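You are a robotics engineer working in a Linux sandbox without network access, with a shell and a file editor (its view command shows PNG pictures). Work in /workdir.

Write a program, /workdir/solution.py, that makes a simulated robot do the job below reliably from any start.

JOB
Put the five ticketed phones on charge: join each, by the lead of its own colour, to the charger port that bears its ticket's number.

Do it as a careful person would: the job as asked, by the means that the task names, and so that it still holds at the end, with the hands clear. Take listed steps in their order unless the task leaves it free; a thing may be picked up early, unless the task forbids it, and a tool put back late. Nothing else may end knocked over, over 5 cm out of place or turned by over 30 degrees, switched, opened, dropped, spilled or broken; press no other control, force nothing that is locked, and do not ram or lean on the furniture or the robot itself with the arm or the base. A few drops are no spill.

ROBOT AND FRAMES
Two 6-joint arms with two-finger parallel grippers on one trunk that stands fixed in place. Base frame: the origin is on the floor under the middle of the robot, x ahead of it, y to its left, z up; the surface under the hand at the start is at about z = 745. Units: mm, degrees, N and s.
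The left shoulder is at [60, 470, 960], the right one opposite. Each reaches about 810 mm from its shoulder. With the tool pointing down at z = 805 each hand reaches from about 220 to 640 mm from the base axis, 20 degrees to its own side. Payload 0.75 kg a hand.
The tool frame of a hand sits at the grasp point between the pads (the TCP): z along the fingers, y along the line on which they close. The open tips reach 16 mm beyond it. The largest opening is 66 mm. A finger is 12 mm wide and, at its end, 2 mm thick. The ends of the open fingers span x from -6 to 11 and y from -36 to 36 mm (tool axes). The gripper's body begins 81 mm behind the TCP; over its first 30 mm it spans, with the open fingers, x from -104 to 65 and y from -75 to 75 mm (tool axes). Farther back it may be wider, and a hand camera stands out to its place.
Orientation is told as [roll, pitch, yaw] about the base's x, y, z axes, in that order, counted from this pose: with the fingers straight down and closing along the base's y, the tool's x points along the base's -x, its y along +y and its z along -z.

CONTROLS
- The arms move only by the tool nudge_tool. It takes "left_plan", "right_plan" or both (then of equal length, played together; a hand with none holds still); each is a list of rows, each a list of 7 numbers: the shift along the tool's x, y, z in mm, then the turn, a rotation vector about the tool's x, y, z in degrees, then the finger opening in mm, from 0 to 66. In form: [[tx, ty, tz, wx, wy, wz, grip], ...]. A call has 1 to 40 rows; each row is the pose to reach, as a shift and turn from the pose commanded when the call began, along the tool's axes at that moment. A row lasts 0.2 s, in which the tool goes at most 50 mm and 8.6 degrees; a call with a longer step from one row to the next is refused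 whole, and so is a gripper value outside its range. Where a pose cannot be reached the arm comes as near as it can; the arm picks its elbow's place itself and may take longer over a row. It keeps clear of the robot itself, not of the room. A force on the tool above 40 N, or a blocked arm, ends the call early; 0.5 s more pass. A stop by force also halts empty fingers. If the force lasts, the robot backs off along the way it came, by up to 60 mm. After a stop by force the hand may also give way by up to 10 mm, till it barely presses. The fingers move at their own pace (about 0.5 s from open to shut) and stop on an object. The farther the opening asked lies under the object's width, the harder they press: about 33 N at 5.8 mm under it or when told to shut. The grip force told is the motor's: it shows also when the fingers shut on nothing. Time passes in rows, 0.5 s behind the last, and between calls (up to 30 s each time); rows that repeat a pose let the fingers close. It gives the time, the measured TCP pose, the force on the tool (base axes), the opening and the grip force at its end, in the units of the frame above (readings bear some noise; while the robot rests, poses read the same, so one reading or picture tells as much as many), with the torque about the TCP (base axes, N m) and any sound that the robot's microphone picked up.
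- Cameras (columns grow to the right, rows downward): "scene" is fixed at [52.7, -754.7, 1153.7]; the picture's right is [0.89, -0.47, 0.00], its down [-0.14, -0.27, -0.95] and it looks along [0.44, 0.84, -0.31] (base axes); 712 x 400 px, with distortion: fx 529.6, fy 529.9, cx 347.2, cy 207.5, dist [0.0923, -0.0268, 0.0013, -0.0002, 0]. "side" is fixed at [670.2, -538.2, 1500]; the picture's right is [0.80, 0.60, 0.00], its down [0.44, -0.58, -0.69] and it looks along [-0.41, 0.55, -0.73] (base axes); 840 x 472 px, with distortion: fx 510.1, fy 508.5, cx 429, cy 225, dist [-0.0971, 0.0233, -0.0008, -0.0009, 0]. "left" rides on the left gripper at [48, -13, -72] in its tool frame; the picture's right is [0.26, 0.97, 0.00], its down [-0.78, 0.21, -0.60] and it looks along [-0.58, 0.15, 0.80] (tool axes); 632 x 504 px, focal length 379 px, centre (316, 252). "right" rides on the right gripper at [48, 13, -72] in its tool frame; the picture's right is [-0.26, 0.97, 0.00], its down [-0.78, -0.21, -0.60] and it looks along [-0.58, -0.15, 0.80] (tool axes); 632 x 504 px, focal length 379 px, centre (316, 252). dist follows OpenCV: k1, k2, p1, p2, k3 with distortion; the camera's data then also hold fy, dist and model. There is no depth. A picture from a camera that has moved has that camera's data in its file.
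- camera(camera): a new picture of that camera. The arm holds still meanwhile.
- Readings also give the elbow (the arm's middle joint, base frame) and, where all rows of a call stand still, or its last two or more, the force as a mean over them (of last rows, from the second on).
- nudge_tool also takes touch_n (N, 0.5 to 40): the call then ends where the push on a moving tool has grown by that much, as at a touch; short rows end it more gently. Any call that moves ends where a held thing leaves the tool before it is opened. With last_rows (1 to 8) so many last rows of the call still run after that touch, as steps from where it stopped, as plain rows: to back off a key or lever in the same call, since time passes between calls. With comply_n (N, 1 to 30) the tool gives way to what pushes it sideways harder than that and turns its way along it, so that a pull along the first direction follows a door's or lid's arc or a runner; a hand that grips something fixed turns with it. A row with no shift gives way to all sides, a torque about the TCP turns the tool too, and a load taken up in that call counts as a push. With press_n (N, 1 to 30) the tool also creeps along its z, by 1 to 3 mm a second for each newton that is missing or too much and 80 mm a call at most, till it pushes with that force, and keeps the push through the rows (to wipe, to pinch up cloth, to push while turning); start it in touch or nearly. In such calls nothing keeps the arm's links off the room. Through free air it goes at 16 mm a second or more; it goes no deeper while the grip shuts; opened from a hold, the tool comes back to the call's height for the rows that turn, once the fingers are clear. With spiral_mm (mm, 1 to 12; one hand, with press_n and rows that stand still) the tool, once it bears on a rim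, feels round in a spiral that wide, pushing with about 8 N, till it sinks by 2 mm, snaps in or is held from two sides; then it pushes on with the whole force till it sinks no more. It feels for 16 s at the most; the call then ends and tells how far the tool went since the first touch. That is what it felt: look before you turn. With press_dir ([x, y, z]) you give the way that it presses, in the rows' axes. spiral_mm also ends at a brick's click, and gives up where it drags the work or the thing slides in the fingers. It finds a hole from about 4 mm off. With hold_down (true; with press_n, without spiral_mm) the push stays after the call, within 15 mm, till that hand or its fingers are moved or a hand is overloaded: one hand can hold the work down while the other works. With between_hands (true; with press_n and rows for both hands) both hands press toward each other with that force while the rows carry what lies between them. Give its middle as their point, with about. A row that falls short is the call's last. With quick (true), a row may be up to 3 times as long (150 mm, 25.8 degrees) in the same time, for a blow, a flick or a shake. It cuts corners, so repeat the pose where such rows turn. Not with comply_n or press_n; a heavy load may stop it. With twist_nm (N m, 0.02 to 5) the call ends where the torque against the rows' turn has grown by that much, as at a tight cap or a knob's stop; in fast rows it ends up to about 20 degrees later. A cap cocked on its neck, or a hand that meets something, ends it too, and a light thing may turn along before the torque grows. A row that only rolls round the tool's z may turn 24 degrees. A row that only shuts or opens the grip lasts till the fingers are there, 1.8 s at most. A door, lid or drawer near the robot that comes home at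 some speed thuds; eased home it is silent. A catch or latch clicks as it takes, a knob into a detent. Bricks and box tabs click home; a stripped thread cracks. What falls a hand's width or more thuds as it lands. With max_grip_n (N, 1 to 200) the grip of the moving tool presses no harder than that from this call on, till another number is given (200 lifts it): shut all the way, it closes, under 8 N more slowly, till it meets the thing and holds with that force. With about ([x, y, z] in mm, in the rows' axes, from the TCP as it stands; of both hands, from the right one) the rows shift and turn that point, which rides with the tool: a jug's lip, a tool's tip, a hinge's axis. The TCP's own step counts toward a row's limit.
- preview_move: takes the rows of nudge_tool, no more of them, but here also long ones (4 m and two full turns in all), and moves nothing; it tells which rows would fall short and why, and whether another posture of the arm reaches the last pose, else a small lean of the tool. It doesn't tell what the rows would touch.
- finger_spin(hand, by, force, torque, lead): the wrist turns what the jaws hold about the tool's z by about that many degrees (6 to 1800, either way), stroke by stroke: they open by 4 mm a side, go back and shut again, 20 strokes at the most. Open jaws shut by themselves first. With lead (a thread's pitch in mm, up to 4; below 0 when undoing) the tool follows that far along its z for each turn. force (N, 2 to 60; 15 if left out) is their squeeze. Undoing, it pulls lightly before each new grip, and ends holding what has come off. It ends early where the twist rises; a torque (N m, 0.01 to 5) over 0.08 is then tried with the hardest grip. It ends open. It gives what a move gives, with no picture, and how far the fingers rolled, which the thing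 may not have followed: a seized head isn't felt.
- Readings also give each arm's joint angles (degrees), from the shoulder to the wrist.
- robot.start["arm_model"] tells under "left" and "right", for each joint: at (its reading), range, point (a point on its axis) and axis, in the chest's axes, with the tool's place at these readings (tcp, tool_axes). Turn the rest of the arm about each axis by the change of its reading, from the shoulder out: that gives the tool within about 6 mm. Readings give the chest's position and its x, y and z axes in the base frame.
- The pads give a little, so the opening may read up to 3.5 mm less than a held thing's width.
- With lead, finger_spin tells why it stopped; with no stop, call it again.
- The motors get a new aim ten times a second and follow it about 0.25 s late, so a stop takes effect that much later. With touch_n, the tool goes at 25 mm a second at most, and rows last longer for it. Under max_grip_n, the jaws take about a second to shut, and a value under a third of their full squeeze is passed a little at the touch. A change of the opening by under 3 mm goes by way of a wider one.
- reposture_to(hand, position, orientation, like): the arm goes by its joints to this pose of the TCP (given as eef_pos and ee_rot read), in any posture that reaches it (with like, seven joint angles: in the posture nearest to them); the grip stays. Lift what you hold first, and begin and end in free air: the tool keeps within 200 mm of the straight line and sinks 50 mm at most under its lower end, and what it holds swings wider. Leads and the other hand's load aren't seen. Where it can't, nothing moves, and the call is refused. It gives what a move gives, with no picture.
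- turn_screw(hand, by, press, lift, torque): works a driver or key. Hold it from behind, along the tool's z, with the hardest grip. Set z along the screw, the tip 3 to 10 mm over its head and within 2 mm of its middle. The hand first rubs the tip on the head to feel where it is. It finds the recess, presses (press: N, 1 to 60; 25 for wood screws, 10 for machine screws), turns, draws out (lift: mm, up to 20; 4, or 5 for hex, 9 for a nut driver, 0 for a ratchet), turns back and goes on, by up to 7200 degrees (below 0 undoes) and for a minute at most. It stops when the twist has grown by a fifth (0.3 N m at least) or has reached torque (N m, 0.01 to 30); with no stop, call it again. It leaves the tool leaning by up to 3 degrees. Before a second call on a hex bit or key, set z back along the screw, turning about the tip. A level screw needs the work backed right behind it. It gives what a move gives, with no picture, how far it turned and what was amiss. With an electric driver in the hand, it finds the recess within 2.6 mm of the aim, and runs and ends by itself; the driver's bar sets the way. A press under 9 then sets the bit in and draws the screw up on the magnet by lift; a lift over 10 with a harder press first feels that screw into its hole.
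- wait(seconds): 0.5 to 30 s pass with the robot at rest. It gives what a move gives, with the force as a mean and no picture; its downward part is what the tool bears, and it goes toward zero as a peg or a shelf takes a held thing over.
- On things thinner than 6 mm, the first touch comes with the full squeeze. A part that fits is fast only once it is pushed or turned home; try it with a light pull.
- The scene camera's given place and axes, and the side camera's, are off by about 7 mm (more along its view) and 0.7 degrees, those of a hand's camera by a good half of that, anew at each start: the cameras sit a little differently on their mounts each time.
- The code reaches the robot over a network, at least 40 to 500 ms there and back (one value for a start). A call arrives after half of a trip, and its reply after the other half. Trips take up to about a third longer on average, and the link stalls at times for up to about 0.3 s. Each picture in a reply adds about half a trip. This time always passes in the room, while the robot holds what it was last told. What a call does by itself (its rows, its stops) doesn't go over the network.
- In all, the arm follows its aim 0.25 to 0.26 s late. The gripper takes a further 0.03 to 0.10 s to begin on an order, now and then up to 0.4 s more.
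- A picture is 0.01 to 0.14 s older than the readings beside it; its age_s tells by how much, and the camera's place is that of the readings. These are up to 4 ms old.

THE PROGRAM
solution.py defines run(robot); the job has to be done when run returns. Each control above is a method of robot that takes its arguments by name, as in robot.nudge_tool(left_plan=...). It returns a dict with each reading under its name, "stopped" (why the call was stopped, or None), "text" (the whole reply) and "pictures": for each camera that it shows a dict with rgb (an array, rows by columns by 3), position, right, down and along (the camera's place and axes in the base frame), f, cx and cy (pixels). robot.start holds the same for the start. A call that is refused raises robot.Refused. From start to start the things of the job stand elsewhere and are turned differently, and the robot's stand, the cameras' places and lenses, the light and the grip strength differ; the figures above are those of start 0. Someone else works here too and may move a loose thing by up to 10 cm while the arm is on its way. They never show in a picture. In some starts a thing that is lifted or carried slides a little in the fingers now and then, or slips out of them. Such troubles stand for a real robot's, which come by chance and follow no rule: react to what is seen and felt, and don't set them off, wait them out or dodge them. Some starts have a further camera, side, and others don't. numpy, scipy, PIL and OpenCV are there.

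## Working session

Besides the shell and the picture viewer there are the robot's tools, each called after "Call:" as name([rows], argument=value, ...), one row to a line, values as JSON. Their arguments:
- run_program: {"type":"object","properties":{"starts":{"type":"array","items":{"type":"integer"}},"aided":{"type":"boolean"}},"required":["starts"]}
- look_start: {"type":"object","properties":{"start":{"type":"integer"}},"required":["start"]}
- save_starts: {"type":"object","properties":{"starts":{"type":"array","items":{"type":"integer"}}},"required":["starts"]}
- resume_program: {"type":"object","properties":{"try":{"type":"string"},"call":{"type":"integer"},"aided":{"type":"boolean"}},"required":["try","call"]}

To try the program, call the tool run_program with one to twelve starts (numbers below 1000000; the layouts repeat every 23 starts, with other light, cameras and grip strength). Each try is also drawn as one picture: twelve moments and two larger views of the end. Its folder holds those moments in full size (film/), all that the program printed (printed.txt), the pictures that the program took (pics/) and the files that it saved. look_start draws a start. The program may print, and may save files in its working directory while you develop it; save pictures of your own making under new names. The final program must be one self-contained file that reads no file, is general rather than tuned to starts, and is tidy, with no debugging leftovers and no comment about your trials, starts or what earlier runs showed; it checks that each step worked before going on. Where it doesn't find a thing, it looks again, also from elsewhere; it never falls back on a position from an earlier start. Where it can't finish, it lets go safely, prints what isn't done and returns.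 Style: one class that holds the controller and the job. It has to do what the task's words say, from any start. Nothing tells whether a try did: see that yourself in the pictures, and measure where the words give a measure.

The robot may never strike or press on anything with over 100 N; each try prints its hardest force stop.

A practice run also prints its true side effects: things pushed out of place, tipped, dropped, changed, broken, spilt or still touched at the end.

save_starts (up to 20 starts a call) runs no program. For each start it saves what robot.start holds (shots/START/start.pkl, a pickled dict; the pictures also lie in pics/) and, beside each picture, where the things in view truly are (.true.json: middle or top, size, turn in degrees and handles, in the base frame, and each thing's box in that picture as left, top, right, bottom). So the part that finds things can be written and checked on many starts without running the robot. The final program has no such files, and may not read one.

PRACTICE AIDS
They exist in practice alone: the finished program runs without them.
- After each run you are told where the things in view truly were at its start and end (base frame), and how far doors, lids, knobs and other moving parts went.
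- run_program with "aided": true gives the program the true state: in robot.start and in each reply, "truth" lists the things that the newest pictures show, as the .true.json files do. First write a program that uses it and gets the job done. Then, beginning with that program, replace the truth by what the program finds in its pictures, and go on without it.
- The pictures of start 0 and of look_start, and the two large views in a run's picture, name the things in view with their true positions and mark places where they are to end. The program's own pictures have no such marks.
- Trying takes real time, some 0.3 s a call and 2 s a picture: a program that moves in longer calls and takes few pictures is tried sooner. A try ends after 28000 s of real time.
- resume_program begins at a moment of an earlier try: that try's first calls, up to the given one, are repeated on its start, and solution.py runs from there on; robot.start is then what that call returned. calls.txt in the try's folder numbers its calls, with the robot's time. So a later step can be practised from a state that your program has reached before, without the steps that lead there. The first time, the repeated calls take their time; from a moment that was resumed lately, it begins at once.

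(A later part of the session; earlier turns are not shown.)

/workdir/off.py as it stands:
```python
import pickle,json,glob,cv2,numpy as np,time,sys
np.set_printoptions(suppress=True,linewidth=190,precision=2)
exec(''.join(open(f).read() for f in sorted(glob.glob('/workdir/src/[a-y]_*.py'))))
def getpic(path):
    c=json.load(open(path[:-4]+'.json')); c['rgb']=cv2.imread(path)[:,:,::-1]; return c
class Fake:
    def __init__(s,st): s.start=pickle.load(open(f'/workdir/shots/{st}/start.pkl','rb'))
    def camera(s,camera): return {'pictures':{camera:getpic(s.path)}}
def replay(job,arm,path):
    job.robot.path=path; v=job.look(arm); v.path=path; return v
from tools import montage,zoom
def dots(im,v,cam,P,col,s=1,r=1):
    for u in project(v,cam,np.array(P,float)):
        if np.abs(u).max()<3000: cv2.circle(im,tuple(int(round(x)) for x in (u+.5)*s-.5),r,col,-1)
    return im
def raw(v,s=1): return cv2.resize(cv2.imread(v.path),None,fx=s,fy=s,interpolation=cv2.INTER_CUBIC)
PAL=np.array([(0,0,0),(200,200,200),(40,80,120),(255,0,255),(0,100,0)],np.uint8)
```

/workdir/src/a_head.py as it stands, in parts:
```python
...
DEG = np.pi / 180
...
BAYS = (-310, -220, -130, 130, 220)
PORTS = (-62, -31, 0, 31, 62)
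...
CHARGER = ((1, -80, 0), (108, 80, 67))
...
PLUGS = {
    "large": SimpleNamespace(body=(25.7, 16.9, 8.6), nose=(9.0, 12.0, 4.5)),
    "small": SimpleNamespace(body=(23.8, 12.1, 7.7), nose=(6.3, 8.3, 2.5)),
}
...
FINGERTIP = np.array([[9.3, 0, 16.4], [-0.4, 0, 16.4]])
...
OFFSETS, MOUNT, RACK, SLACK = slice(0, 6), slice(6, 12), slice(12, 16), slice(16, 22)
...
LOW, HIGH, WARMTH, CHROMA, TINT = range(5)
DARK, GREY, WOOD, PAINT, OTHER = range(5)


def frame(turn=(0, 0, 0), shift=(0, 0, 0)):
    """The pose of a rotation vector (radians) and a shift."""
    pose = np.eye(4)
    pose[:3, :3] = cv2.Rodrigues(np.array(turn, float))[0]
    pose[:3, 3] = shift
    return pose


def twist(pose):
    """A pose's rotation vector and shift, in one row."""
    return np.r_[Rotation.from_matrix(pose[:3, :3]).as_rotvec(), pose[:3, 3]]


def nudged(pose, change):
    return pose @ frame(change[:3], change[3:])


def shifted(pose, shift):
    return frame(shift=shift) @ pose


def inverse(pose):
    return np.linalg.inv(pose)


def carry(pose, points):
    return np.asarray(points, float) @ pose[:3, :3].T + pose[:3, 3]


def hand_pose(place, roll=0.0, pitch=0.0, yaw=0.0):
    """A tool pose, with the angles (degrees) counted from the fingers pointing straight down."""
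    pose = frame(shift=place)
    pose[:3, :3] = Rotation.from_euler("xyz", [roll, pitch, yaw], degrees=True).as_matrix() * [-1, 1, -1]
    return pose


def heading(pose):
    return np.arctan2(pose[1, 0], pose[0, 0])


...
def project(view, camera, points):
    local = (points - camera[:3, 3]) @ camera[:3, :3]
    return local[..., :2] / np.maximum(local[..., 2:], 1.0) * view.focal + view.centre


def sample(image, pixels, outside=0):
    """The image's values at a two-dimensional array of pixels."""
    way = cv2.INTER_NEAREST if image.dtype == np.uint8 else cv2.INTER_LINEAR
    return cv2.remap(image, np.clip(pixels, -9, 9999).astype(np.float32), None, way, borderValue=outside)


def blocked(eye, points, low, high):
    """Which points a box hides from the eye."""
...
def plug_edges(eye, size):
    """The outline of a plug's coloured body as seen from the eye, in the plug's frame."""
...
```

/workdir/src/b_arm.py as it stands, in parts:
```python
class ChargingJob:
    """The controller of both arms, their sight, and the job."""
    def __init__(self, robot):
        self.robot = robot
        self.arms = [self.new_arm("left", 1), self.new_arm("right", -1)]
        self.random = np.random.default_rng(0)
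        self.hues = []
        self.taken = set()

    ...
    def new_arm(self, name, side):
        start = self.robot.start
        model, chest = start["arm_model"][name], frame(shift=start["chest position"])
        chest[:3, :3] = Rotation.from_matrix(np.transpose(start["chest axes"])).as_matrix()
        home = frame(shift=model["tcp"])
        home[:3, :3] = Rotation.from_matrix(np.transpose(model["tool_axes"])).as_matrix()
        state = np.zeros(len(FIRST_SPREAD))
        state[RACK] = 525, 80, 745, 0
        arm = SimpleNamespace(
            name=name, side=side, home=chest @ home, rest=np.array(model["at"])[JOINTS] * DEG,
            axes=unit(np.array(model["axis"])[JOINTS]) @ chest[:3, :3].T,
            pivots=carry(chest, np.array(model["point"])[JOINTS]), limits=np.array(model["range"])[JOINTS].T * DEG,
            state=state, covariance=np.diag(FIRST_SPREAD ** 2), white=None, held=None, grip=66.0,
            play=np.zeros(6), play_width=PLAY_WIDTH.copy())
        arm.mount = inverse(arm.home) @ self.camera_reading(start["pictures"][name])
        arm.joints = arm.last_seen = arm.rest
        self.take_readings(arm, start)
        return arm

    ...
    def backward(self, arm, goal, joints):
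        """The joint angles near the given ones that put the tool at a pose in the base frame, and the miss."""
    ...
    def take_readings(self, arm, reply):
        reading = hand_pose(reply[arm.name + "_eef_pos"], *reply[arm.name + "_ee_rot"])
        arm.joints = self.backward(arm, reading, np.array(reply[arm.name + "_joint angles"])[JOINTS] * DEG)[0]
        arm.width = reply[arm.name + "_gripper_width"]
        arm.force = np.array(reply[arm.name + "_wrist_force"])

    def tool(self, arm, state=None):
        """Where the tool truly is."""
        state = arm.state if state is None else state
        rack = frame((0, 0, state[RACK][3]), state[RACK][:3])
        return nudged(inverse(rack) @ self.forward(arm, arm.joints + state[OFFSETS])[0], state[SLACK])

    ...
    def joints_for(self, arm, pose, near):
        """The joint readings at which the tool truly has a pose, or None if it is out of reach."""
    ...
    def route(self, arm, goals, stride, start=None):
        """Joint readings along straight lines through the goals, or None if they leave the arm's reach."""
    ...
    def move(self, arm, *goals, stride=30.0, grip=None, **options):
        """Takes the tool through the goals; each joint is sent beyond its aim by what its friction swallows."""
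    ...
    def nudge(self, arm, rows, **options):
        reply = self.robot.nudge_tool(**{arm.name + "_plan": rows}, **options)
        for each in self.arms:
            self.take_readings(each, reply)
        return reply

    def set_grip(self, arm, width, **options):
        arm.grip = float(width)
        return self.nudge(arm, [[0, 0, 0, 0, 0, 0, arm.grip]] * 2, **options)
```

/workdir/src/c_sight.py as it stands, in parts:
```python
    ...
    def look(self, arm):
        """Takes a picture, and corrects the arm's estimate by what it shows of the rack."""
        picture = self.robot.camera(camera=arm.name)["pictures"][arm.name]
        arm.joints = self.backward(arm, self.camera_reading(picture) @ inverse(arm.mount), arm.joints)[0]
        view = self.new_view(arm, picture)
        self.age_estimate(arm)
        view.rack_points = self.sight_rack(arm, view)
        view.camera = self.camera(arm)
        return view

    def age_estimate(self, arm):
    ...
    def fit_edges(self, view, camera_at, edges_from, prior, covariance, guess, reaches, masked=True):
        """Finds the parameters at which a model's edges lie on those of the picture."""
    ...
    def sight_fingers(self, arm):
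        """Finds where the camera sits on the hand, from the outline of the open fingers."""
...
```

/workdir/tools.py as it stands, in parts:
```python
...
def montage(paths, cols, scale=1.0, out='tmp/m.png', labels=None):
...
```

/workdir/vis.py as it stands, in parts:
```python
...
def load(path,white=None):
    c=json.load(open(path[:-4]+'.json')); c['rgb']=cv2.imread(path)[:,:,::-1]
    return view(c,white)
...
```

View /workdir/tmp/m.png

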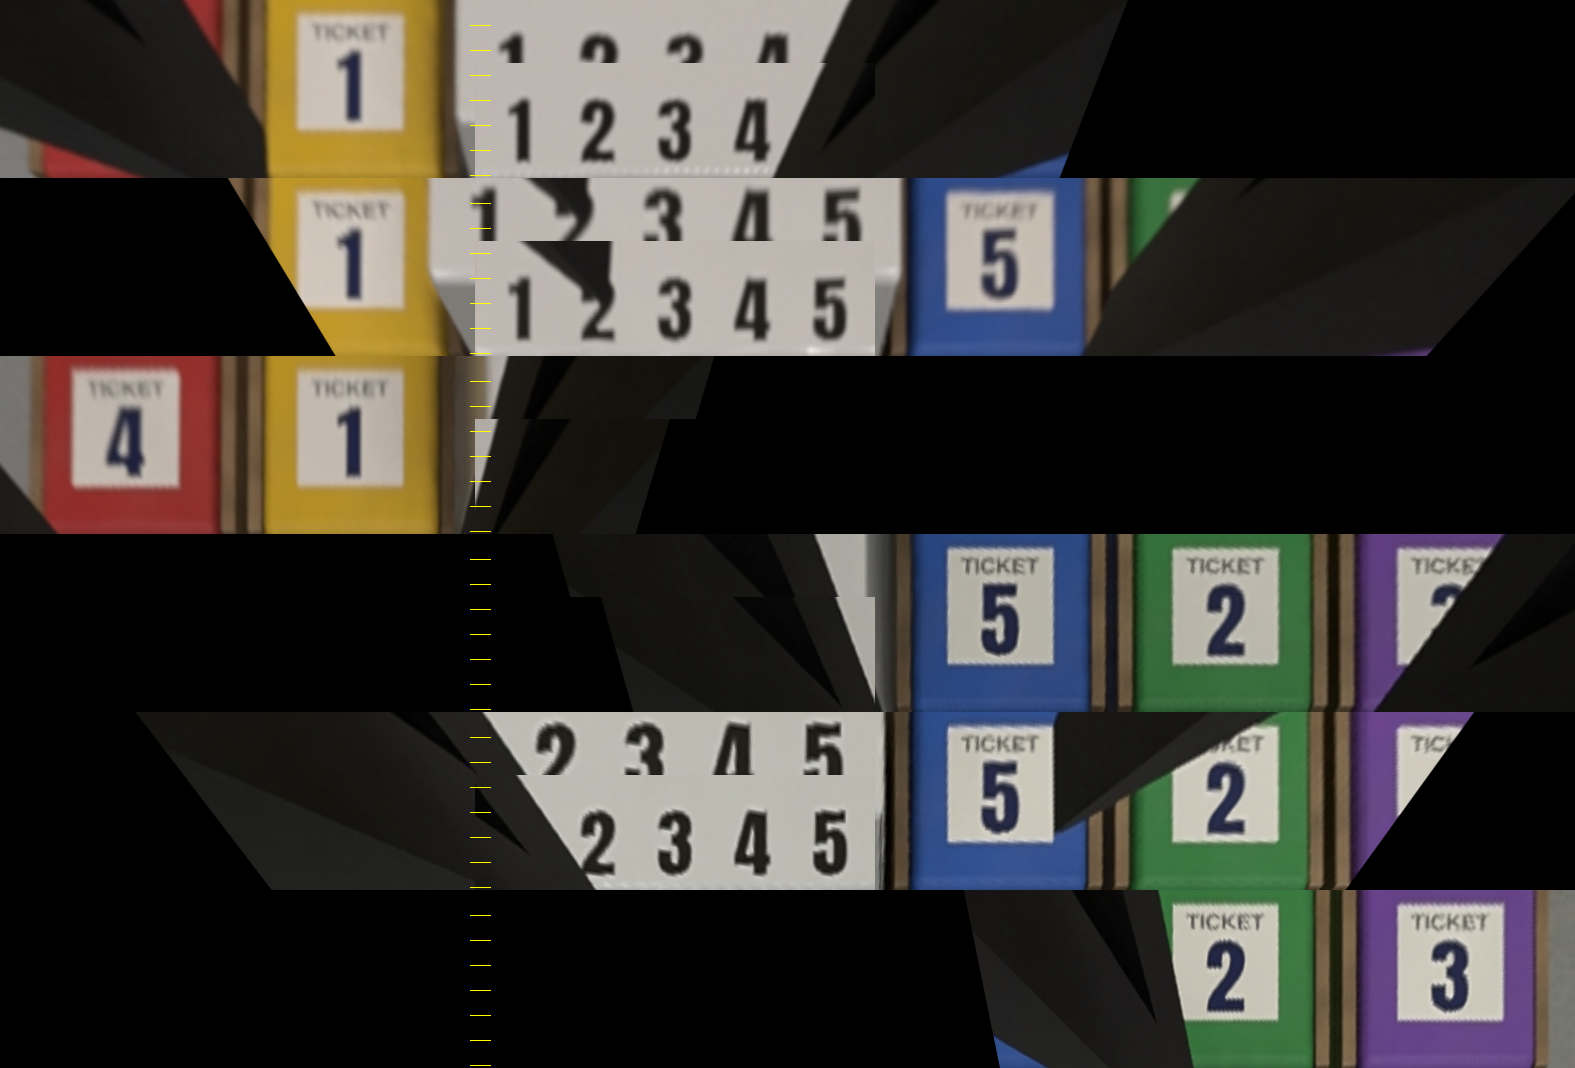

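```bash
cd /workdir && python - <<'E'
s=open('src/a_head.py').read()
s=s.replace('''DARK, GREY, WOOD, PAINT, OTHER = range(5)
''','''DARK, GREY, WOOD, PAINT, OTHER = range(5)

# The map of the table has one cell per mm; a cell holds the number of a lead or one of these.
MAP_CORNER, MAP_SHAPE = np.array([-430, -600]), (428, 1120)
FREE, UNSEEN = 5, 6

# The hand leans back by this much from the plug's nose while it plugs in.
LEAN = -33.0
''')
s+='''

def plug_stencil(size):
    """Points on and round a plug lying on the table, weighted by whether they show its colour."""
    length, half = size.body[0], size.body[1] / 2
    along = np.linspace(2 - length, -2, 7)
    groups = (([(x, y) for x in along for y in np.linspace(1.5 - half, half - 1.5, 5)], 0.45),
              ([(x, side * (half + 3.5)) for x in along for side in (-1, 1)], -0.2),
              ([(x, y) for x in (3.5, 6, 9) for y in (-4, -2, 0, 2, 4)], -0.15),
              ([(-length - x, side * 7) for x in (4.5, 7) for side in (-1, 1)], -0.08),
              ([(-length - x, 0) for x in (3.5, 6, 9, 12)], 0.12))
    points = np.concatenate([group for group, _ in groups]) + (length / 2, 0)
    return points, np.concatenate([[weight / len(group)] * len(group) for group, weight in groups])


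def cells(points):
    """Points on the table as pixels of its map."""
    return (np.asarray(points)[..., :2] - MAP_CORNER)[..., ::-1]
'''
open('src/a_head.py','w').write(s)
s=open('src/b_arm.py').read()
s=s.replace('''        self.hues = []
''','''        self.leads, self.views = [], []
        self.table = np.full(MAP_SHAPE, UNSEEN, np.uint8)
''')
open('src/b_arm.py','w').write(s)
s=open('src/c_sight.py').read()
s=s.replace('''        view.camera = self.camera(arm)
        return view
''','''        view.camera = self.camera(arm)
        return view
''')
open('src/c_sight.py','w').write(s)
E
cat > src/d_things.py <<'E'

    # ------------------------------------------------------------------ tickets and plugs

    @staticmethod
    def patch(view, middle, half, shape):
        """The pixels of a level rectangle, or None if the picture does not show all of it."""
        x, y = np.meshgrid(*(np.linspace(h, -h, count) for h, count in zip(half, shape)), indexing="ij")
        pixels = project(view, view.camera, np.dstack([x, y, 0 * x]) + middle)
        hidden = sample(cv2.dilate(view.covered, np.ones((9, 9))), pixels, 1).any()
        return None if hidden or blocked(view.camera[:3, 3], np.array([middle], float), *CHARGER)[0] else pixels

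    def read_tickets(self, views):
        """Pairs each phone with the port whose label looks like its ticket's number; False if one is not seen well."""
        def clearest(middle, half, shape):
            seen = [(view, self.patch(view, middle, half, shape)) for view in views if view.rack_points]
            seen = [(view, pixels) for view, pixels in seen if pixels is not None]
            return max(seen, key=lambda pair: np.prod(np.ptp(pair[1], axis=(0, 1))), default=None)

        tickets = [clearest((35.5, y, 47), (16, 12), (33, 25)) for y in BAYS]
        labels = [clearest((17.7, y, 70), (16.6, 13.1), (39, 31)) for y in PORTS]
        cases = [clearest((9, y, 47), (4, 15), (5, 15)) for y in BAYS]
        if any(seen is None for seen in tickets + labels + cases):
            return False
        tickets, labels = ([sample(view.channels[HIGH], pixels) for view, pixels in seen] for seen in (tickets, labels))
        likeness = np.array([[cv2.matchTemplate(label, ticket, cv2.TM_CCOEFF_NORMED).max() for label in labels]
                             for ticket in tickets])
        bays, ports = linear_sum_assignment(-likeness)
        if likeness[bays, ports].min() < 0.7:
            return False
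        for number, (port, (view, pixels)) in enumerate(zip(ports, cases)):
            hues = sample(view.hue, np.round(pixels)) * DEG
            lead = SimpleNamespace(number=number, hue=np.arctan2(np.median(np.sin(hues)), np.median(np.cos(hues))))
            lead.plugs = [SimpleNamespace(lead=lead, size=PLUGS[kind], kind=kind, hole=hole, pose=None, tries=0)
                          for kind, hole in (("large", PORTS[port]), ("small", BAYS[number]))]
            self.leads.append(lead)
        return True

    @staticmethod
    def tint(view, lead):
        """How strongly each pixel shows a lead's colour."""
        away = view.hue * np.float32(DEG) - np.float32(lead.hue)
        colour = view.channels[CHROMA] * (np.cos(away) - 2 * np.abs(np.sin(away)))
        return np.maximum(colour, 0) * 2 / (view.channels[HIGH] + 0.2)

    def chart(self, view):
        """Draws what a picture shows of the table into the map."""
        labels = np.full(view.hue.shape, FREE, np.uint8)
        for lead in self.leads:
            labels[self.tint(view, lead) > 0.45] = lead.number
        labels[cv2.dilate(view.covered, np.ones((13, 13))) > 0] = UNSEEN
        points = np.dstack([*(np.indices(MAP_SHAPE) + MAP_CORNER[:, None, None]), np.full(MAP_SHAPE, 4.0)])
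        view.table = sample(labels, project(view, view.camera, points), UNSEEN)
        rays = points - view.camera[:3, 3]
        distance = np.linalg.norm(rays, axis=2)
        view.table[(distance > 450) | (-rays[..., 2] < 0.42 * distance) | (rays @ view.camera[:3, 2] < 20)] = UNSEEN
        self.table = np.where(view.table == UNSEEN, self.table, view.table)
        view.plugs = {}
        self.views = [view] + self.views[:15]

    def plugs_in(self, view, lead):
        """The plugs of a lead that lie on the table in a picture: their kind, pose and how sure it is."""
        if lead.number in view.plugs:
            return view.plugs[lead.number]
        found = view.plugs[lead.number] = []
        evidence = np.float32(view.table == lead.number) - np.float32(view.table == FREE)
        bulk = cv2.GaussianBlur(np.float32(view.table == lead.number), (0, 0), 4.5)
        evidence = cv2.GaussianBlur(evidence, (0, 0), 0.8)
        view.channels[TINT] = self.tint(view, lead)
        for _ in range(4):
            cell = np.unravel_index(bulk.argmax(), MAP_SHAPE)
            if bulk[cell] < 0.5:
                break
            fits = [self.fit_lying_plug(view, evidence, cell + MAP_CORNER, kind) for kind in PLUGS]
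            best = max(fits, key=lambda fit: fit.quality)
            middle = carry(best.pose, (-PLUGS[best.kind].body[0] / 2, 0, 0)) if best.quality > 0 else cell + MAP_CORNER
            cv2.circle(bulk, np.int32(cells(middle)), 13, 0, -1)
            cv2.circle(bulk, np.int32(cell[::-1]), 8, 0, -1)
            if best.quality > 0.55:
                found.append(best)
        return found

    def fit_lying_plug(self, view, evidence, near, kind):
        size = PLUGS[kind]
        points, weights = plug_stencil(size)
        shifts = np.array(list(itertools.product(np.arange(-10, 11, 2), repeat=2))) + near
        turns = np.arange(0, 360, 7.5) * DEG
        turned = np.array([points @ frame((0, 0, turn))[:2, :2].T for turn in turns])
        scores = sample(evidence, cells(turned[:, None] + shifts[:, None]).reshape(-1, len(points), 2)) @ weights
        turn, shift = divmod(scores.argmax(), len(shifts))
        guess = frame((0, 0, turns[turn]), (*shifts[shift], size.body[2] / 2)) @ frame(shift=(size.body[0] / 2, 0, 0))
        if scores.max() < 0.5:
            return SimpleNamespace(kind=kind, pose=guess, quality=0)
        scale = view.focal / np.linalg.norm(guess[:3, 3] - view.camera[:3, 3])
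        reaches = np.maximum(np.array([3, 2, 1.2, 0.8, 0.6]) * scale, 2)
        fit = self.fit_edges(view, lambda change: inverse(nudged(guess, change)) @ view.camera,
                             lambda eye: plug_edges(eye, size), np.zeros(6),
                             np.diag([2 * DEG, 2 * DEG, 10 * DEG, 4, 4, 1.5]) ** 2, np.zeros(6), reaches)
        return SimpleNamespace(kind=kind, pose=nudged(guess, fit.value), quality=(scores.max() + fit.share) / 2,
                               share=fit.share, score=scores.max(), agreeing=fit.agreeing)
E
cat > t5.py <<'E'
from off import *
MP=np.array([(200,50,150),(0,200,0),(255,80,0),(0,220,255),(0,0,255),(180,180,180),(0,0,0)],np.uint8)
job=ChargingJob(Fake(4)); V=[]
for arm in job.arms:
    job.sight_fingers(arm)
    V+=[replay(job,arm,p) for p in sorted(glob.glob(f'runs/005_start4/pics/*_{arm.name}.png'))[1:7]]
print(job.read_tickets(V),[(round(l.hue/DEG),l.plugs[0].hole,l.plugs[1].hole) for l in job.leads])
for v in V:
    t=time.time();job.chart(v)
    for l in job.leads:
        for f in job.plugs_in(v,l): print(v.path[-13:],l.number,f.kind,f.pose[:3,3],round(heading(f.pose)/DEG),round(f.score,2),round(f.share,2),f.agreeing)
print(time.time()-t)
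cv2.imwrite('tmp/m.png',MP[job.table][::-1,::-1])
E
python t5.py
```

```text
True [(-91, 0, -310), (128, 31, -220), (-138, -62, -130), (44, 62, 130), (1, -31, 220)]
/003_left.png 2 large [-94.69 245.79   4.35] -13 0.97 0.86 37
/003_left.png 2 small [-108.37  194.11    3.95] -23 0.88 0.78 28
/003_left.png 2 large [-94.84 245.79   4.46] -13 0.82 0.84 36
/003_left.png 2 small [-108.53  194.12    4.09] -23 0.78 0.83 30
/003_left.png 4 large [-126.14    7.79    4.24] 25 0.88 0.84 36
/003_left.png 4 large [-126.26    7.94    4.31] 26 0.82 0.79 34
/003_left.png 4 large [-129.4     6.46    4.47] 26 0.71 0.45 18
/003_left.png 4 large [-126.13    7.84    4.21] 26 0.87 0.84 36
/006_left.png 2 large [-94.68 246.35   4.3 ] -13 0.93 0.91 40
/006_left.png 2 small [-108.21  195.36    4.09] -21 0.87 0.72 29
/006_left.png 2 large [-99.15 247.52   4.04] -14 0.78 0.48 23
/006_left.png 2 large [-94.68 246.38   4.3 ] -13 0.92 0.93 41
/008_left.png 1 large [-40.85 151.47   3.34] -25 0.95 0.79 34
/008_left.png 1 small [-47.74  99.72   3.21] -17 0.98 0.94 33
/008_left.png 1 large [-40.88 151.56   3.45] -25 0.93 0.86 37
/008_left.png 1 small [-48.29  99.54   3.83] -18 0.83 0.89 31
/010_left.png 2 large [-94.78 246.11   4.18] -14 0.98 0.81 35
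/010_left.png 2 large [-98.48 247.1    4.  ] -14 0.75 0.53 23
/010_left.png 2 large [-94.83 246.15   4.22] -13 0.92 0.98 42
/010_left.png 2 large [-94.82 246.13   4.18] -14 0.95 0.88 38
057_right.png 0 large [-115.96 -124.32    4.2 ] -15 0.99 0.86 38
057_right.png 0 small [-132.93 -172.33    4.07] -16 0.99 0.89 32
057_right.png 0 large [-119.57 -123.27    4.21] -15 0.83 0.45 20
057_right.png 0 small [-135.41 -171.55    4.12] -15 0.85 0.61 22
057_right.png 3 large [ -72.66 -288.16    4.35] 12 0.98 0.93 40
057_right.png 3 small [ -62.45 -339.22    3.97] 12 0.96 0.86 30
057_right.png 3 large [ -76.33 -288.98    4.31] 12 0.82 0.47 20
057_right.png 3 small [ -62.72 -338.95    4.3 ] 12 0.81 0.86 30
057_right.png 4 large [-123.39   10.44    4.23] 26 0.63 0.52 15
057_right.png 4 small [-108.34  -46.49    3.93] 36 0.98 0.75 27
057_right.png 4 small [-108.41  -46.55    4.05] 36 0.96 0.69 25
059_right.png 1 small [-47.98  99.68   3.55] -17 0.72 0.84 21
059_right.png 3 large [ -72.77 -287.98    4.47] 11 0.84 0.84 36
059_right.png 3 large [ -76.27 -288.24    4.58] 12 0.7 0.44 19
059_right.png 3 large [ -72.84 -287.88    4.43] 11 0.8 0.79 34
059_right.png 3 large [ -72.83 -287.95    4.55] 11 0.82 0.86 37
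062_right.png 1 large [-40.92 151.67   3.61] -25 0.82 0.9 38
062_right.png 1 small [-47.94  99.7    3.47] -18 0.96 0.94 32
062_right.png 1 large [-41.6  150.83   4.41] -25 0.78 0.74 31
062_right.png 1 small [-51.58 100.68   3.67] -18 0.8 0.59 20
064_right.png 3 large [ -72.77 -287.69    4.55] 11 0.9 0.84 36
064_right.png 3 small [ -62.88 -338.47    4.23] 12 0.8 0.74 25
064_right.png 3 large [ -76.61 -288.49    4.5 ] 11 0.69 0.49 21
064_right.png 3 large [ -66.   -337.04    3.91] 10 0.84 0.31 13
066_right.png 3 small [ -62.62 -338.63    4.31] 10 0.84 0.76 26
066_right.png 3 small [ -75.78 -297.57    3.59] -79 0.55 0.7 14
066_right.png 3 small [ -62.65 -338.53    4.33] 11 0.8 0.76 26
066_right.png 3 small [ -89.64 -343.36    4.79] -170 0.6 0.63 17
0.23807168006896973
```

View /workdir/tmp/m.png

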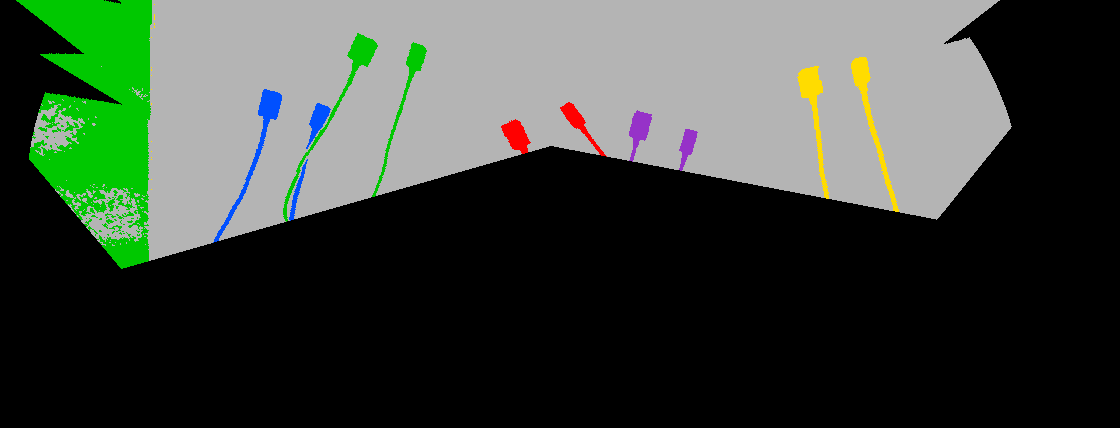

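```bash
cd /workdir && python - <<'E'
s=open('src/d_things.py').read()
a=s.index("        bulk = cv2.GaussianBlur"); b=s.index("    def fit_lying_plug")
s=s[:a]+'''        bulk = cv2.GaussianBlur(np.maximum(evidence, 0), (0, 0), 4.5) - cv2.blur(np.maximum(evidence, 0), (61, 61))
        evidence = cv2.GaussianBlur(evidence, (0, 0), 0.8)
        view.channels[TINT] = self.tint(view, lead)
        for _ in range(6):
            cell = np.unravel_index(bulk.argmax(), MAP_SHAPE)
            if bulk[cell] < 0.36:
                break
            best = max((self.fit_lying_plug(view, evidence, cell + MAP_CORNER, kind) for kind in PLUGS),
                       key=lambda fit: fit.quality)
            cv2.circle(bulk, np.int32(cell[::-1]), 11, 0, -1)
            if best.quality > 0.6:
                cv2.line(bulk, *np.int32(cells(carry(best.pose, [(-3, 0, 0), (-24, 0, 0)]))), 0, 18)
                found.append(best)
        found.sort(key=lambda fit: -fit.quality)
        found[:] = [fit for rank, fit in enumerate(found)
                    if all(np.linalg.norm(middle_of(fit.pose) - middle_of(other.pose)) > 12 for other in found[:rank])]
        return found

'''+s[b:]
open('src/d_things.py','w').write(s)
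s=open('src/a_head.py').read()
s+='''

def middle_of(plug_pose):
    return carry(plug_pose, (-12, 0, 0))


def grip_on(size, lean, behind=12.5):
    """The tool's pose in a plug's frame, with the pads that far behind the nose and the tips just off the table."""
    pose = hand_pose((0, 0, 0), pitch=lean)
    pose[2, 3] = 0.6 - size.body[2] / 2 - carry(pose, FINGERTIP)[:, 2].min()
    pad = carry(pose, (4, 0, 0))
    pose[0, 3] = -behind - pad[0] - pose[0, 2] * (1.5 - pad[2]) / pose[2, 2]
    return pose
'''
open('src/a_head.py','w').write(s)
s=open('src/c_sight.py').read()
s=s.replace('''        view.camera = self.camera(arm)
        return view
''','''        view.camera = self.camera(arm)
        if self.leads and not arm.held:
            self.chart(view)
        return view
''')
open('src/c_sight.py','w').write(s)
E
cat > src/e_job.py <<'E'

    # ------------------------------------------------------------------ getting about

    def from_base(self, arm, place, **angles):
        return hand_pose(np.subtract(place, arm.state[RACK][:3]), **angles)

    def reachable(self, arm, *poses):
        ready = self.from_base(arm, (360, 220 * arm.side, 900))
        return self.route(arm, poses, 150, (ready, self.joints_for(arm, ready, arm.rest))) is not None

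    def travel(self, arm, goal, height=100.0, **options):
        """Goes up, across and down to a pose, with the other hand out of the way."""
        self.park(self.arms[arm is self.arms[0]])
        arm.parked = False
        here = self.tool(arm)
        ways = [shifted(pose, (0, 0, height - pose[2, 3])) for pose in (here, goal) if pose[2, 3] < height]
        return self.move(arm, *ways, goal, **options)

    def park(self, arm):
        if not arm.parked:
            here = self.tool(arm)
            raised = shifted(here, (-15, 0, max(0, 100 - here[2, 3])))
            self.move(arm, raised, self.from_base(arm, (320, 370 * arm.side, 960)), stride=40)
            arm.parked = True

    def survey(self):
        views = []
        for arm in self.arms:
            self.sight_fingers(arm)
        for arm in self.arms:
            for place, angles in (((400, 130, 960), dict(pitch=-25)), ((380, 20, 930), dict(pitch=-10)),
                                  ((400, 260, 930), dict(pitch=-15))):
                self.travel(arm, self.from_base(arm, np.multiply(place, (1, arm.side, 1)), **angles))
                views.append(self.look(arm))
            for y in ((0, 175, 260) if arm.side > 0 else (-175, -290, -360)):
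                goal = hand_pose((-150, y, 150), pitch=-5)
                if self.reachable(arm, goal):
                    self.travel(arm, goal)
                    views.append(self.look(arm))
        ok = self.read_tickets(views)
        for view in views:
            self.chart(view)
        return ok

    def last_sight(self, plug):
        for view in self.views:
            for fit in self.plugs_in(view, plug.lead):
                if fit.kind == plug.kind:
                    return fit.pose
E
sed -i 's/held=None, grip=66.0,/held=None, grip=66.0, parked=False,/' src/b_arm.py
cat > dev.py <<'E'


import pickle, os, time, traceback
np.set_printoptions(suppress=True, linewidth=200, precision=1)
def say(*a): print(*a, file=open('notes.txt', 'a'))
def fmt(T): return '%s %s' % (T[:3, 3].round(1), Rotation.from_matrix(T[:3, :3] * [-1, 1, -1]).as_euler('xyz', degrees=True).round(1))
def fmp(T): return 'None' if T is None else '%s %s' % (T[:3, 3].round(1), Rotation.from_matrix(T[:3, :3]).as_euler('xyz', degrees=True).round(1))
class Spy:
    def __init__(s, robot): s.r = robot; s.start = robot.start; s.n = 0; s.truth = {}; s.last = robot.start
    def __getattr__(s, name):
        f = getattr(s.r, name)
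        def call(**k):
            rep = f(**k); s.n += 1
            if 'truth' in rep: s.truth.update({t['name']: t for t in rep['truth']})
            if name != 'camera': s.last = rep
            return rep
        return call
class Dev(ChargingJob):
    def save(s, tag):
        d = {k: v for k, v in s.__dict__.items() if k != 'robot'}
        d['views'] = d['views'][:VIEWS_SAVED]
        pickle.dump((s.robot.n, d), open('ck%04d.pkl' % s.robot.n, 'wb')); say('CHECKPOINT', s.robot.n, tag)
    def follow(s, arm, path, options):
        r = super().follow(arm, path, options)
        say('  #%d %s t%.0f' % (s.robot.n, arm.name[0], r['time']), fmt(s.tool(arm)), 'dq', ((arm.joints - path[-1]) / DEG * 10).round().astype(int), 'F', arm.force, 'w', arm.width, r['stopped'] or '')
        return r
    def sight_rack(s, arm, view):
        a = s.tool(arm); view.n = s.robot.n
        pickle.dump((s.robot.n, {k: v for k, v in arm.__dict__.items() if k != 'held'}, set(s.taken), arm.held and (arm.held.lead.hue, arm.held.kind, arm.held.hole, getattr(arm.held, 'in_hand', None))), open('looks.pkl', 'ab'))
        n = super().sight_rack(arm, view); d = twist(inverse(a) @ s.tool(arm))
        say('  #%d look %s' % (s.robot.n, arm.name[0]), n, (d[:3] / DEG).round(1), d[3:].round(1)); return n
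def resume(robot, path):
    j = Dev.__new__(Dev); n, d = pickle.load(open(path, 'rb')); j.__dict__.update(d); j.robot = Spy(robot); j.robot.n = n; return j
VIEWS_SAVED = 0
E
cat > mk.sh <<'E'
#!/bin/bash
cd /workdir && cat src/[a-y]_*.py dev.py "$1" > solution.py && python -m py_compile solution.py
E
chmod +x mk.sh
cat > x1.py <<'E'
def run(robot):
    j = Dev(Spy(robot)); say(j.survey(), os.getcwd(), os.path.exists('/workdir/off.py'))
    for l in j.leads:
        for p in l.plugs:
            p.pose = j.last_sight(p); say(round(l.hue / DEG), p.kind, p.hole, fmp(p.pose))
    arm = j.arms[0]; plug = j.leads[1].plugs[0]; G = grip_on(plug.size, LEAN)
    j.travel(arm, shifted(plug.pose @ frame(shift=(-25, 0, 0)) @ G, (0, 0, 40)))
    v = j.look(arm); plug.pose = j.last_sight(plug); say(fmp(plug.pose))
    j.move(arm, shifted(plug.pose @ frame(shift=(-4, 0, 0)) @ G, (0, 0, 14)), grip=plug.size.body[1] + 14, stride=15)
    v = j.look(arm); say([(f.kind, fmp(f.pose), f.score, f.share) for f in j.plugs_in(v, plug.lead)])
    goal = plug.pose @ G; say('goal', fmt(goal))
    j.move(arm, shifted(goal, (0, 0, 5)), stride=5); j.move(arm, goal, stride=2.5)
    j.look(arm)
    r = j.set_grip(arm, 0); say(arm.width, r['left_grip_force'], fmt(j.tool(arm)))
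    arm.held = plug; plug.in_hand = inverse(j.tool(arm)) @ plug.pose; say(fmp(plug.in_hand))
    j.look(arm)
    j.move(arm, shifted(j.tool(arm), (-10, 0, 45)), stride=10); j.look(arm)
    for x in (-60, -30, -16):
        j.move(arm, frame(shift=(x, plug.hole, 40)) @ G, stride=10); j.look(arm)
        j.save('x%d' % x)
E
./mk.sh x1.py
```

```text
(no output)
```

Call:
run_program(starts=[2], aided=true)

```text
start 2: the program ran to its end; ended at 72 s after 44 calls; force stops 0; side effects: ch green lead a is still touched; picture: runs/009_start2/film.png
truly, at the start (base frame, mm): red lead middle [301.0, -35.0, 749.0]; large red plug middle [400.0, 25.0, 749.0], turned -77.0 degrees; small red plug middle [440.0, -19.0, 749.0], turned -80.0 degrees; yellow lead middle [359.0, -283.0, 747.0]; large yellow plug middle [483.0, -245.0, 749.0], turned -85.0 degrees; small yellow plug middle [488.0, -297.0, 749.0], turned -85.0 degrees; blue lead middle [299.0, 313.0, 747.0]; large blue plug middle [427.0, 292.0, 749.0], turned -111.0 degrees; small blue plug middle [408.0, 243.0, 749.0], turned -111.0 degrees; green lead middle [302.0, 144.0, 747.0]; large green plug middle [419.0, 198.0, 749.0], turned -77.0 degrees; small green plug middle [430.0, 148.0, 749.0], turned -77.0 degrees; purple lead middle [314.0, -67.0, 747.0]; large purple plug middle [443.0, -75.0, 749.0], turned -101.0 degrees; small purple plug middle [429.0, -125.0, 749.0], turned -107.0 degrees; blue phone middle [600.0, -75.0, 785.0], turned -90.0 degrees
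truly, at the end (base frame, mm): red lead middle [301.0, -35.0, 749.0]; large red plug middle [400.0, 25.0, 749.0], turned -77.0 degrees; small red plug middle [440.0, -19.0, 749.0], turned -80.0 degrees; yellow lead middle [359.0, -283.0, 747.0]; large yellow plug middle [483.0, -245.0, 749.0], turned -85.0 degrees; small yellow plug middle [488.0, -297.0, 749.0], turned -85.0 degrees; blue lead middle [299.0, 313.0, 747.0]; large blue plug middle [427.0, 292.0, 749.0], turned -111.0 degrees; small blue plug middle [408.0, 243.0, 749.0], turned -111.0 degrees; green lead middle [350.0, 97.0, 756.0]; large green plug middle [491.0, 86.0, 785.0], turned -92.0 degrees; small green plug middle [433.0, 147.0, 749.0], turned -53.0 degrees; purple lead middle [314.0, -67.0, 747.0]; large purple plug middle [443.0, -75.0, 749.0], turned -101.0 degrees; small purple plug middle [429.0, -125.0, 749.0], turned -107.0 degrees; yellow phone middle [600.0, 185.0, 785.0], turned -90.0 degrees
```

```bash
cd /workdir && cat runs/009_start2/notes.txt | cut -c1-190 | tail -48; python -c "
from tools import *
import glob
fs=sorted(glob.glob('runs/009_start2/pics/*_left.png'))[-8:]
montage(fs,3,0.8,labels=[f[-12:-9] for f in fs])
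"; ls runs/009_start2
```

```text
  #15 r t27 [-122.9 -208.9  211. ] [ -0.6 -24.4   0.6] dq [-2 10 -8  4  4 -9] F [-1.3 -2.5  0.3] w 66.1 
  #16 look r 172 [ 0.4 -1.9  1.9] [-3.1 30.  -1.7]
  #17 r t31 [-150.7  -69.3  181.9] [ -0.5 -10.1  -0.2] dq [-2  4 -2 -4  2  1] F [-2.3 -3.4 -0.5] w 66.1 
  #18 look r 121 [0.7 0.  0.1] [ 4.1 -1.4  0.3]
  #19 r t35 [-131.1 -312.5  186.6] [  0.5 -14.9  -0.1] dq [ 0 -5  4  5 -2 -2] F [ 1.2  1.  -0.2] w 66.1 
  #20 look r 72 [-0.1 -0.1  0. ] [-0.   0.1  0.1]
  #21 r t37 [-147.8 -175.8  148.4] [-0.2 -4.9 -0.2] dq [-2  4 -4 -1  1 -1] F [-1.6 -2.1  0. ] w 66.1 
  #22 look r 136 [0.1 0.  0.1] [-0.1 -0.5  0.3]
  #23 r t40 [-148.7 -290.3  150.1] [ 0.2 -5.  -0.2] dq [-2  1 -1  2  0 -1] F [ 1.9  1.7 -0.1] w 66.1 
  #24 look r 85 [-0.  -0.1  0. ] [-0.2 -0.1  0. ]
  #25 r t42 [-150.4 -359.2  150.6] [ 0.3 -5.3  0.3] dq [ 0 -3  3  2 -4 -4] F [ 2.8  1.5 -1.5] w 66.1 
  #26 look r 49 [-0. -0. -0.] [0.2 0.2 0.1]
True /workdir/runs/009_start2 True
-92 large 0 [ -72.6 -131.6    3.5] [  0.4   0.1 -11.1]
-92 small -310 [ -87.7 -182.6    3.6] [  0.2   0.3 -16.6]
128 large 31 [-97.3 144.3   3.9] [-0.2 -0.5 14.7]
128 small -220 [-85.8  95.1   3.9] [-0.1  0.7 13.3]
-138 large -62 [-89.7 233.5   4. ] [ -0.1   0.1 -21. ]
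-138 small -130 [-158.4 -496.8    4. ] [ 0.   0.1 89.8]
45 large 62 [ -32.4 -299.4    4.7] [-0.7 -0.1  5.1]
45 small 130 [ -27.4 -350.7    4. ] [0.9 0.  7.1]
1 large -31 [-116.8  -27.4    5.4] [-1.8  0.2 13.5]
1 small 220 [-115.4  -29.1    3.6] [ 0.1  0.1 13.9]
  #27 r t48 [-210.7 -423.1  217.8] [ 0.2 -0.  -0. ] dq [-1 -6  2  2  3 -1] F [ 1.6  0.9 -0.2] w 66.1 
  #28 l t51 [-144.   138.1   46.1] [  1.6 -32.5  13.4] dq [ 2 13  7  2 -4 -2] F [0.3 0.5 0.4] w 65.7 
  #29 look l 40 [0.4 0.2 0.3] [ 2.2 -0.9 -0.9]
[-89.7 148.3   3.4] [ 0.4 -0.1 13.8]
  #30 l t54 [-106.7  140.8   33.6] [  0.2 -33.4  13.9] dq [ 0  3 -8  2  3 -1] F [-1.8  0.6  0.9] w 31.3 
  #31 look l 28 [-0.   0.   0.1] [ 0.4  0.2 -0.3]
[('small', '[-85.9  95.    4.5] [-0.5  1.  13. ]', np.float64(0.8737229351060732), np.float64(0.7647058823529411)), ('large', '[-94.4 147.9   2.8] [ 0.3 -1.5 13. ]', np.float64(0.87467841740
goal [-105.8  144.2   18.4] [  0.5 -33.1  13.5]
  #32 l t56 [-107.6  144.6   21.8] [  0.4 -33.1  13.7] dq [ 1  1  3 -3 -2  7] F [ 0.  -0.4  1.7] w 31.3 
  #33 l t58 [-103.9  143.    20.9] [  0.3 -33.3  13.6] dq [-1 -2 -3  3  1 -5] F [-1.6  1.5  2.3] w 31.3 
  #34 look l 29 [-0.  0.  0.] [ 0.4 -0.  -0.1]
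15.8 22.9 [-103.8  142.7   20.8] [  0.2 -33.2  13.6]
[-3.   2.  22.9] [-179.7  -33.1  179.9]
  #36 look l 15 [-0.  0.  0.] [ 0.1 -0.   0.1]
  #37 l t62 [-116.1  144.9   66.4] [  0.8 -33.3  13.2] dq [ 1 -3  6 -1  2 -1] F [ 1.6 -1.3 -1.8] w 15.8 
  #38 look l 35 [-0.1 -0.1 -0. ] [-0.1 -0.1  0.1]
  #39 l t67 [-76.2  31.8  51.9] [  0.2 -32.9  -0. ] dq [-1  4 -1 -1 -1  1] F [-2.   2.1  0.6] w 15.8 
  #40 look l 37 [ 0.   0.  -0.2] [ 0.4 -0.4 -0.1]
CHECKPOINT 40 x-60
  #41 l t69 [-46.4  32.   53.2] [  0.3 -32.6   0.1] dq [-1  3 -4  6  4 -6] F [-3.4  2.8  0.4] w 15.8 
  #42 look l 38 [-0.1 -0.  -0. ] [0.6 0.3 0.4]
CHECKPOINT 42 x-30
  #43 l t71 [-31.6  30.6  55.6] [ -0.2 -33.2   0.2] dq [ 0  1 -2 -2 -1  2] F [-2.7  2.4  0.5] w 15.8 
  #44 look l 47 [-0. -0.  0.] [ 0.1  0.2 -0. ]
CHECKPOINT 44 x-16
calls.txt
ck0040.pkl
ck0042.pkl
ck0044.pkl
film
film.png
looks.pkl
notes.txt
pics
printed.txt
solution.py
```

View /workdir/tmp/m.png

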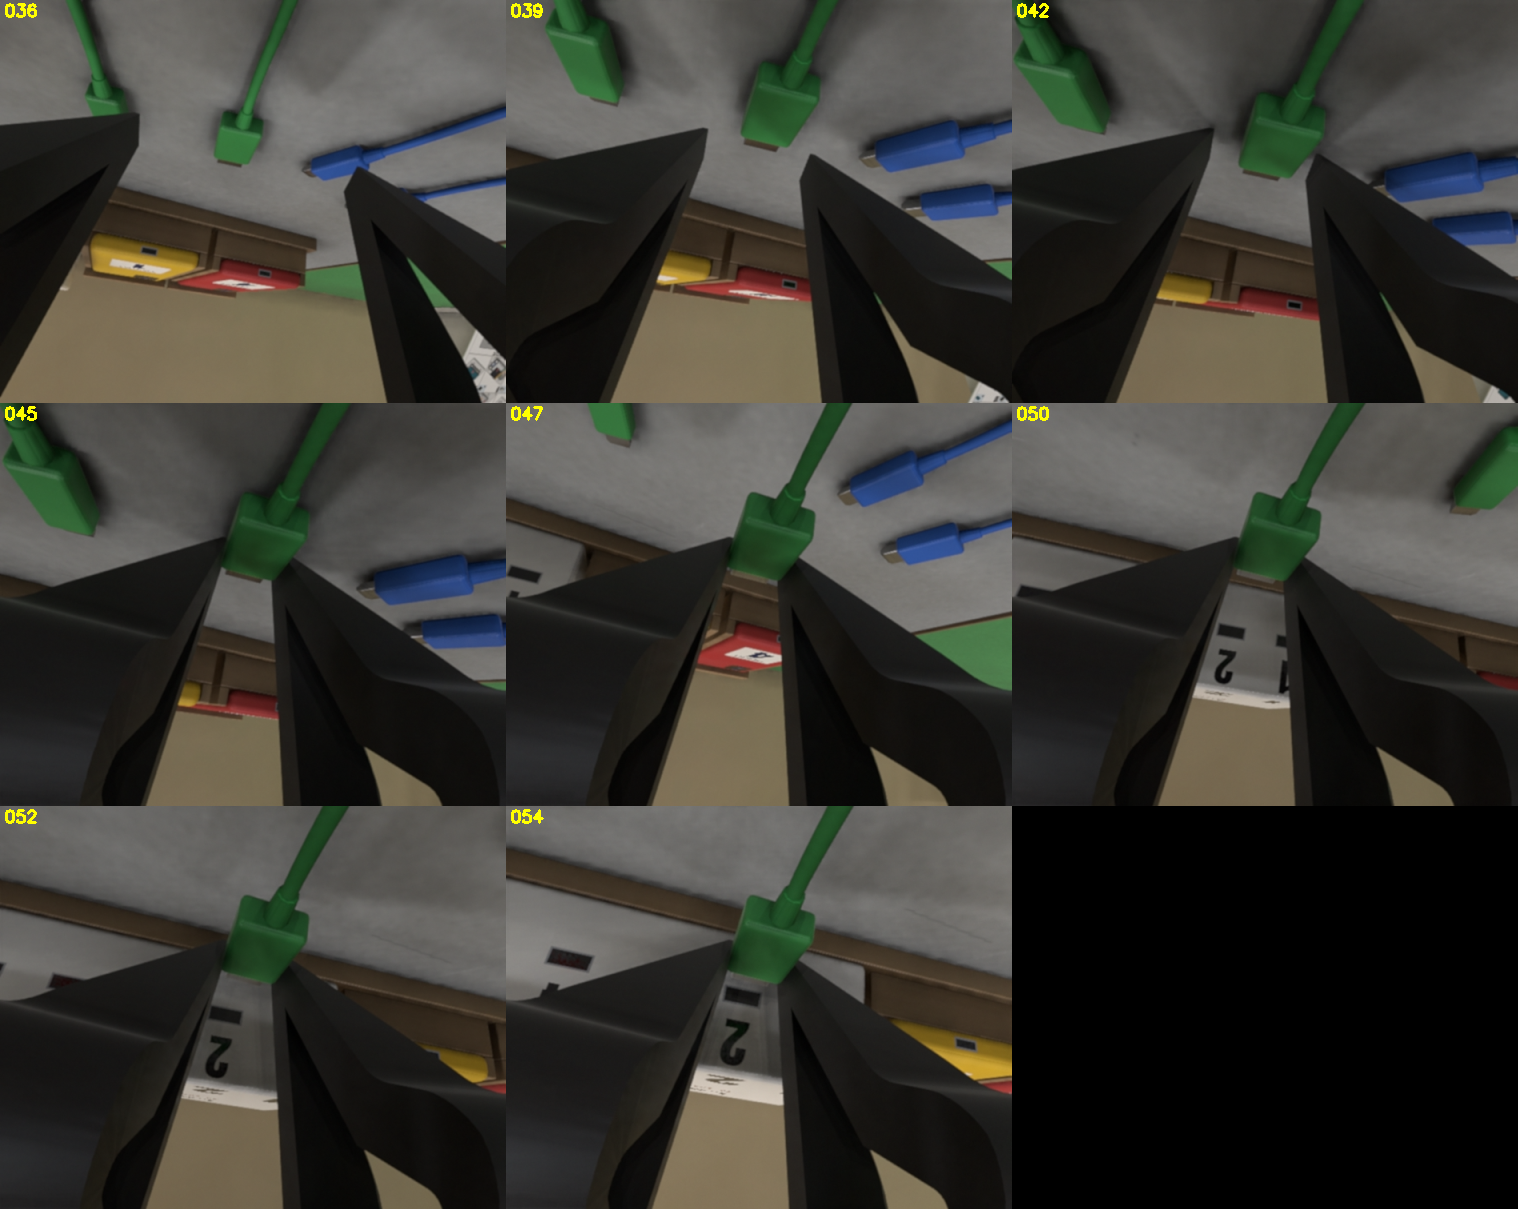

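```bash
cd /workdir && sed -n 30,48p runs/009_start2/calls.txt | cut -c1-150; cat > x2.py <<'E'
def run(robot):
    j = Dev(Spy(robot)); rng = np.random.default_rng(1); log = []
    for arm in j.arms:
        j.park(j.arms[arm is j.arms[0]]); arm.parked = False
        r = j.robot.reposture_to(hand=arm.name, position=[380, 200 * arm.side, 900], orientation=[0, -20, 0]); j.take_readings(arm, r)
        cmd = hand_pose([380, 200 * arm.side, 900], 0, -20, 0); say(r['text'][:300])
        def go(goal, parts):
            nonlocal cmd
            ch = twist(inverse(cmd) @ goal); q0 = arm.joints
            rows = [[*(ch[3:] * p).tolist(), *(ch[:3] * p / DEG).tolist(), 66.] for p in parts]
            qa = j.backward(arm, nudged(cmd, ch * 0.9), arm.joints)[0]
            r = j.nudge(arm, rows); cmd = goal; qc = j.backward(arm, cmd, arm.joints)[0]
            log.append((arm.name, len(parts), r['time'], q0, arm.joints, qc, qc - qa, arm.force)); pickle.dump(log, open('fr.pkl', 'wb'))
        for k in range(5):
            P = np.array([rng.uniform(400, 490), rng.uniform(30, 330) * arm.side, rng.uniform(830, 850)])
            go(hand_pose(P + [-30, 0, 50], 0, -33, 0), np.linspace(0, 1, 12)[1:])
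            go(hand_pose(P, 0, -33, 0), [0.3, 0.55, 0.75, 0.88, 0.96, 1, 1])
            for d, w in (([0, 0, 20], [3, 0, 3]), ([0, 0, -20], [-3, 0, -3]), ([20, 0, 0], [0, 3, 0]), ([-20, 0, 0], [0, -3, 0]), ([-10, 20, 0], [0, 0, 0]), ([10, -20, 0], [0, 0, 0])):
                go(frame(shift=cmd[:3, 3] + d) @ frame(np.array(w) * DEG) @ frame(shift=-cmd[:3, 3]) @ cmd, [0.25, 0.5, 0.7, 0.85, 0.95, 1, 1])
                if k == 1:
                    go(cmd, [1] * 5); go(cmd, [1] * 20)
E
./mk.sh x2.py
```

```text
30 53.5 s nudge_tool
31 53.8 s camera
32 56.2 s nudge_tool
33 57.6 s nudge_tool
34 57.8 s camera
35 59.6 s nudge_tool
36 59.9 s camera
37 62.4 s nudge_tool
38 62.6 s camera
39 66.7 s nudge_tool
40 67.0 s camera
41 69.1 s nudge_tool
42 69.4 s camera
43 71.2 s nudge_tool
44 71.4 s camera
```

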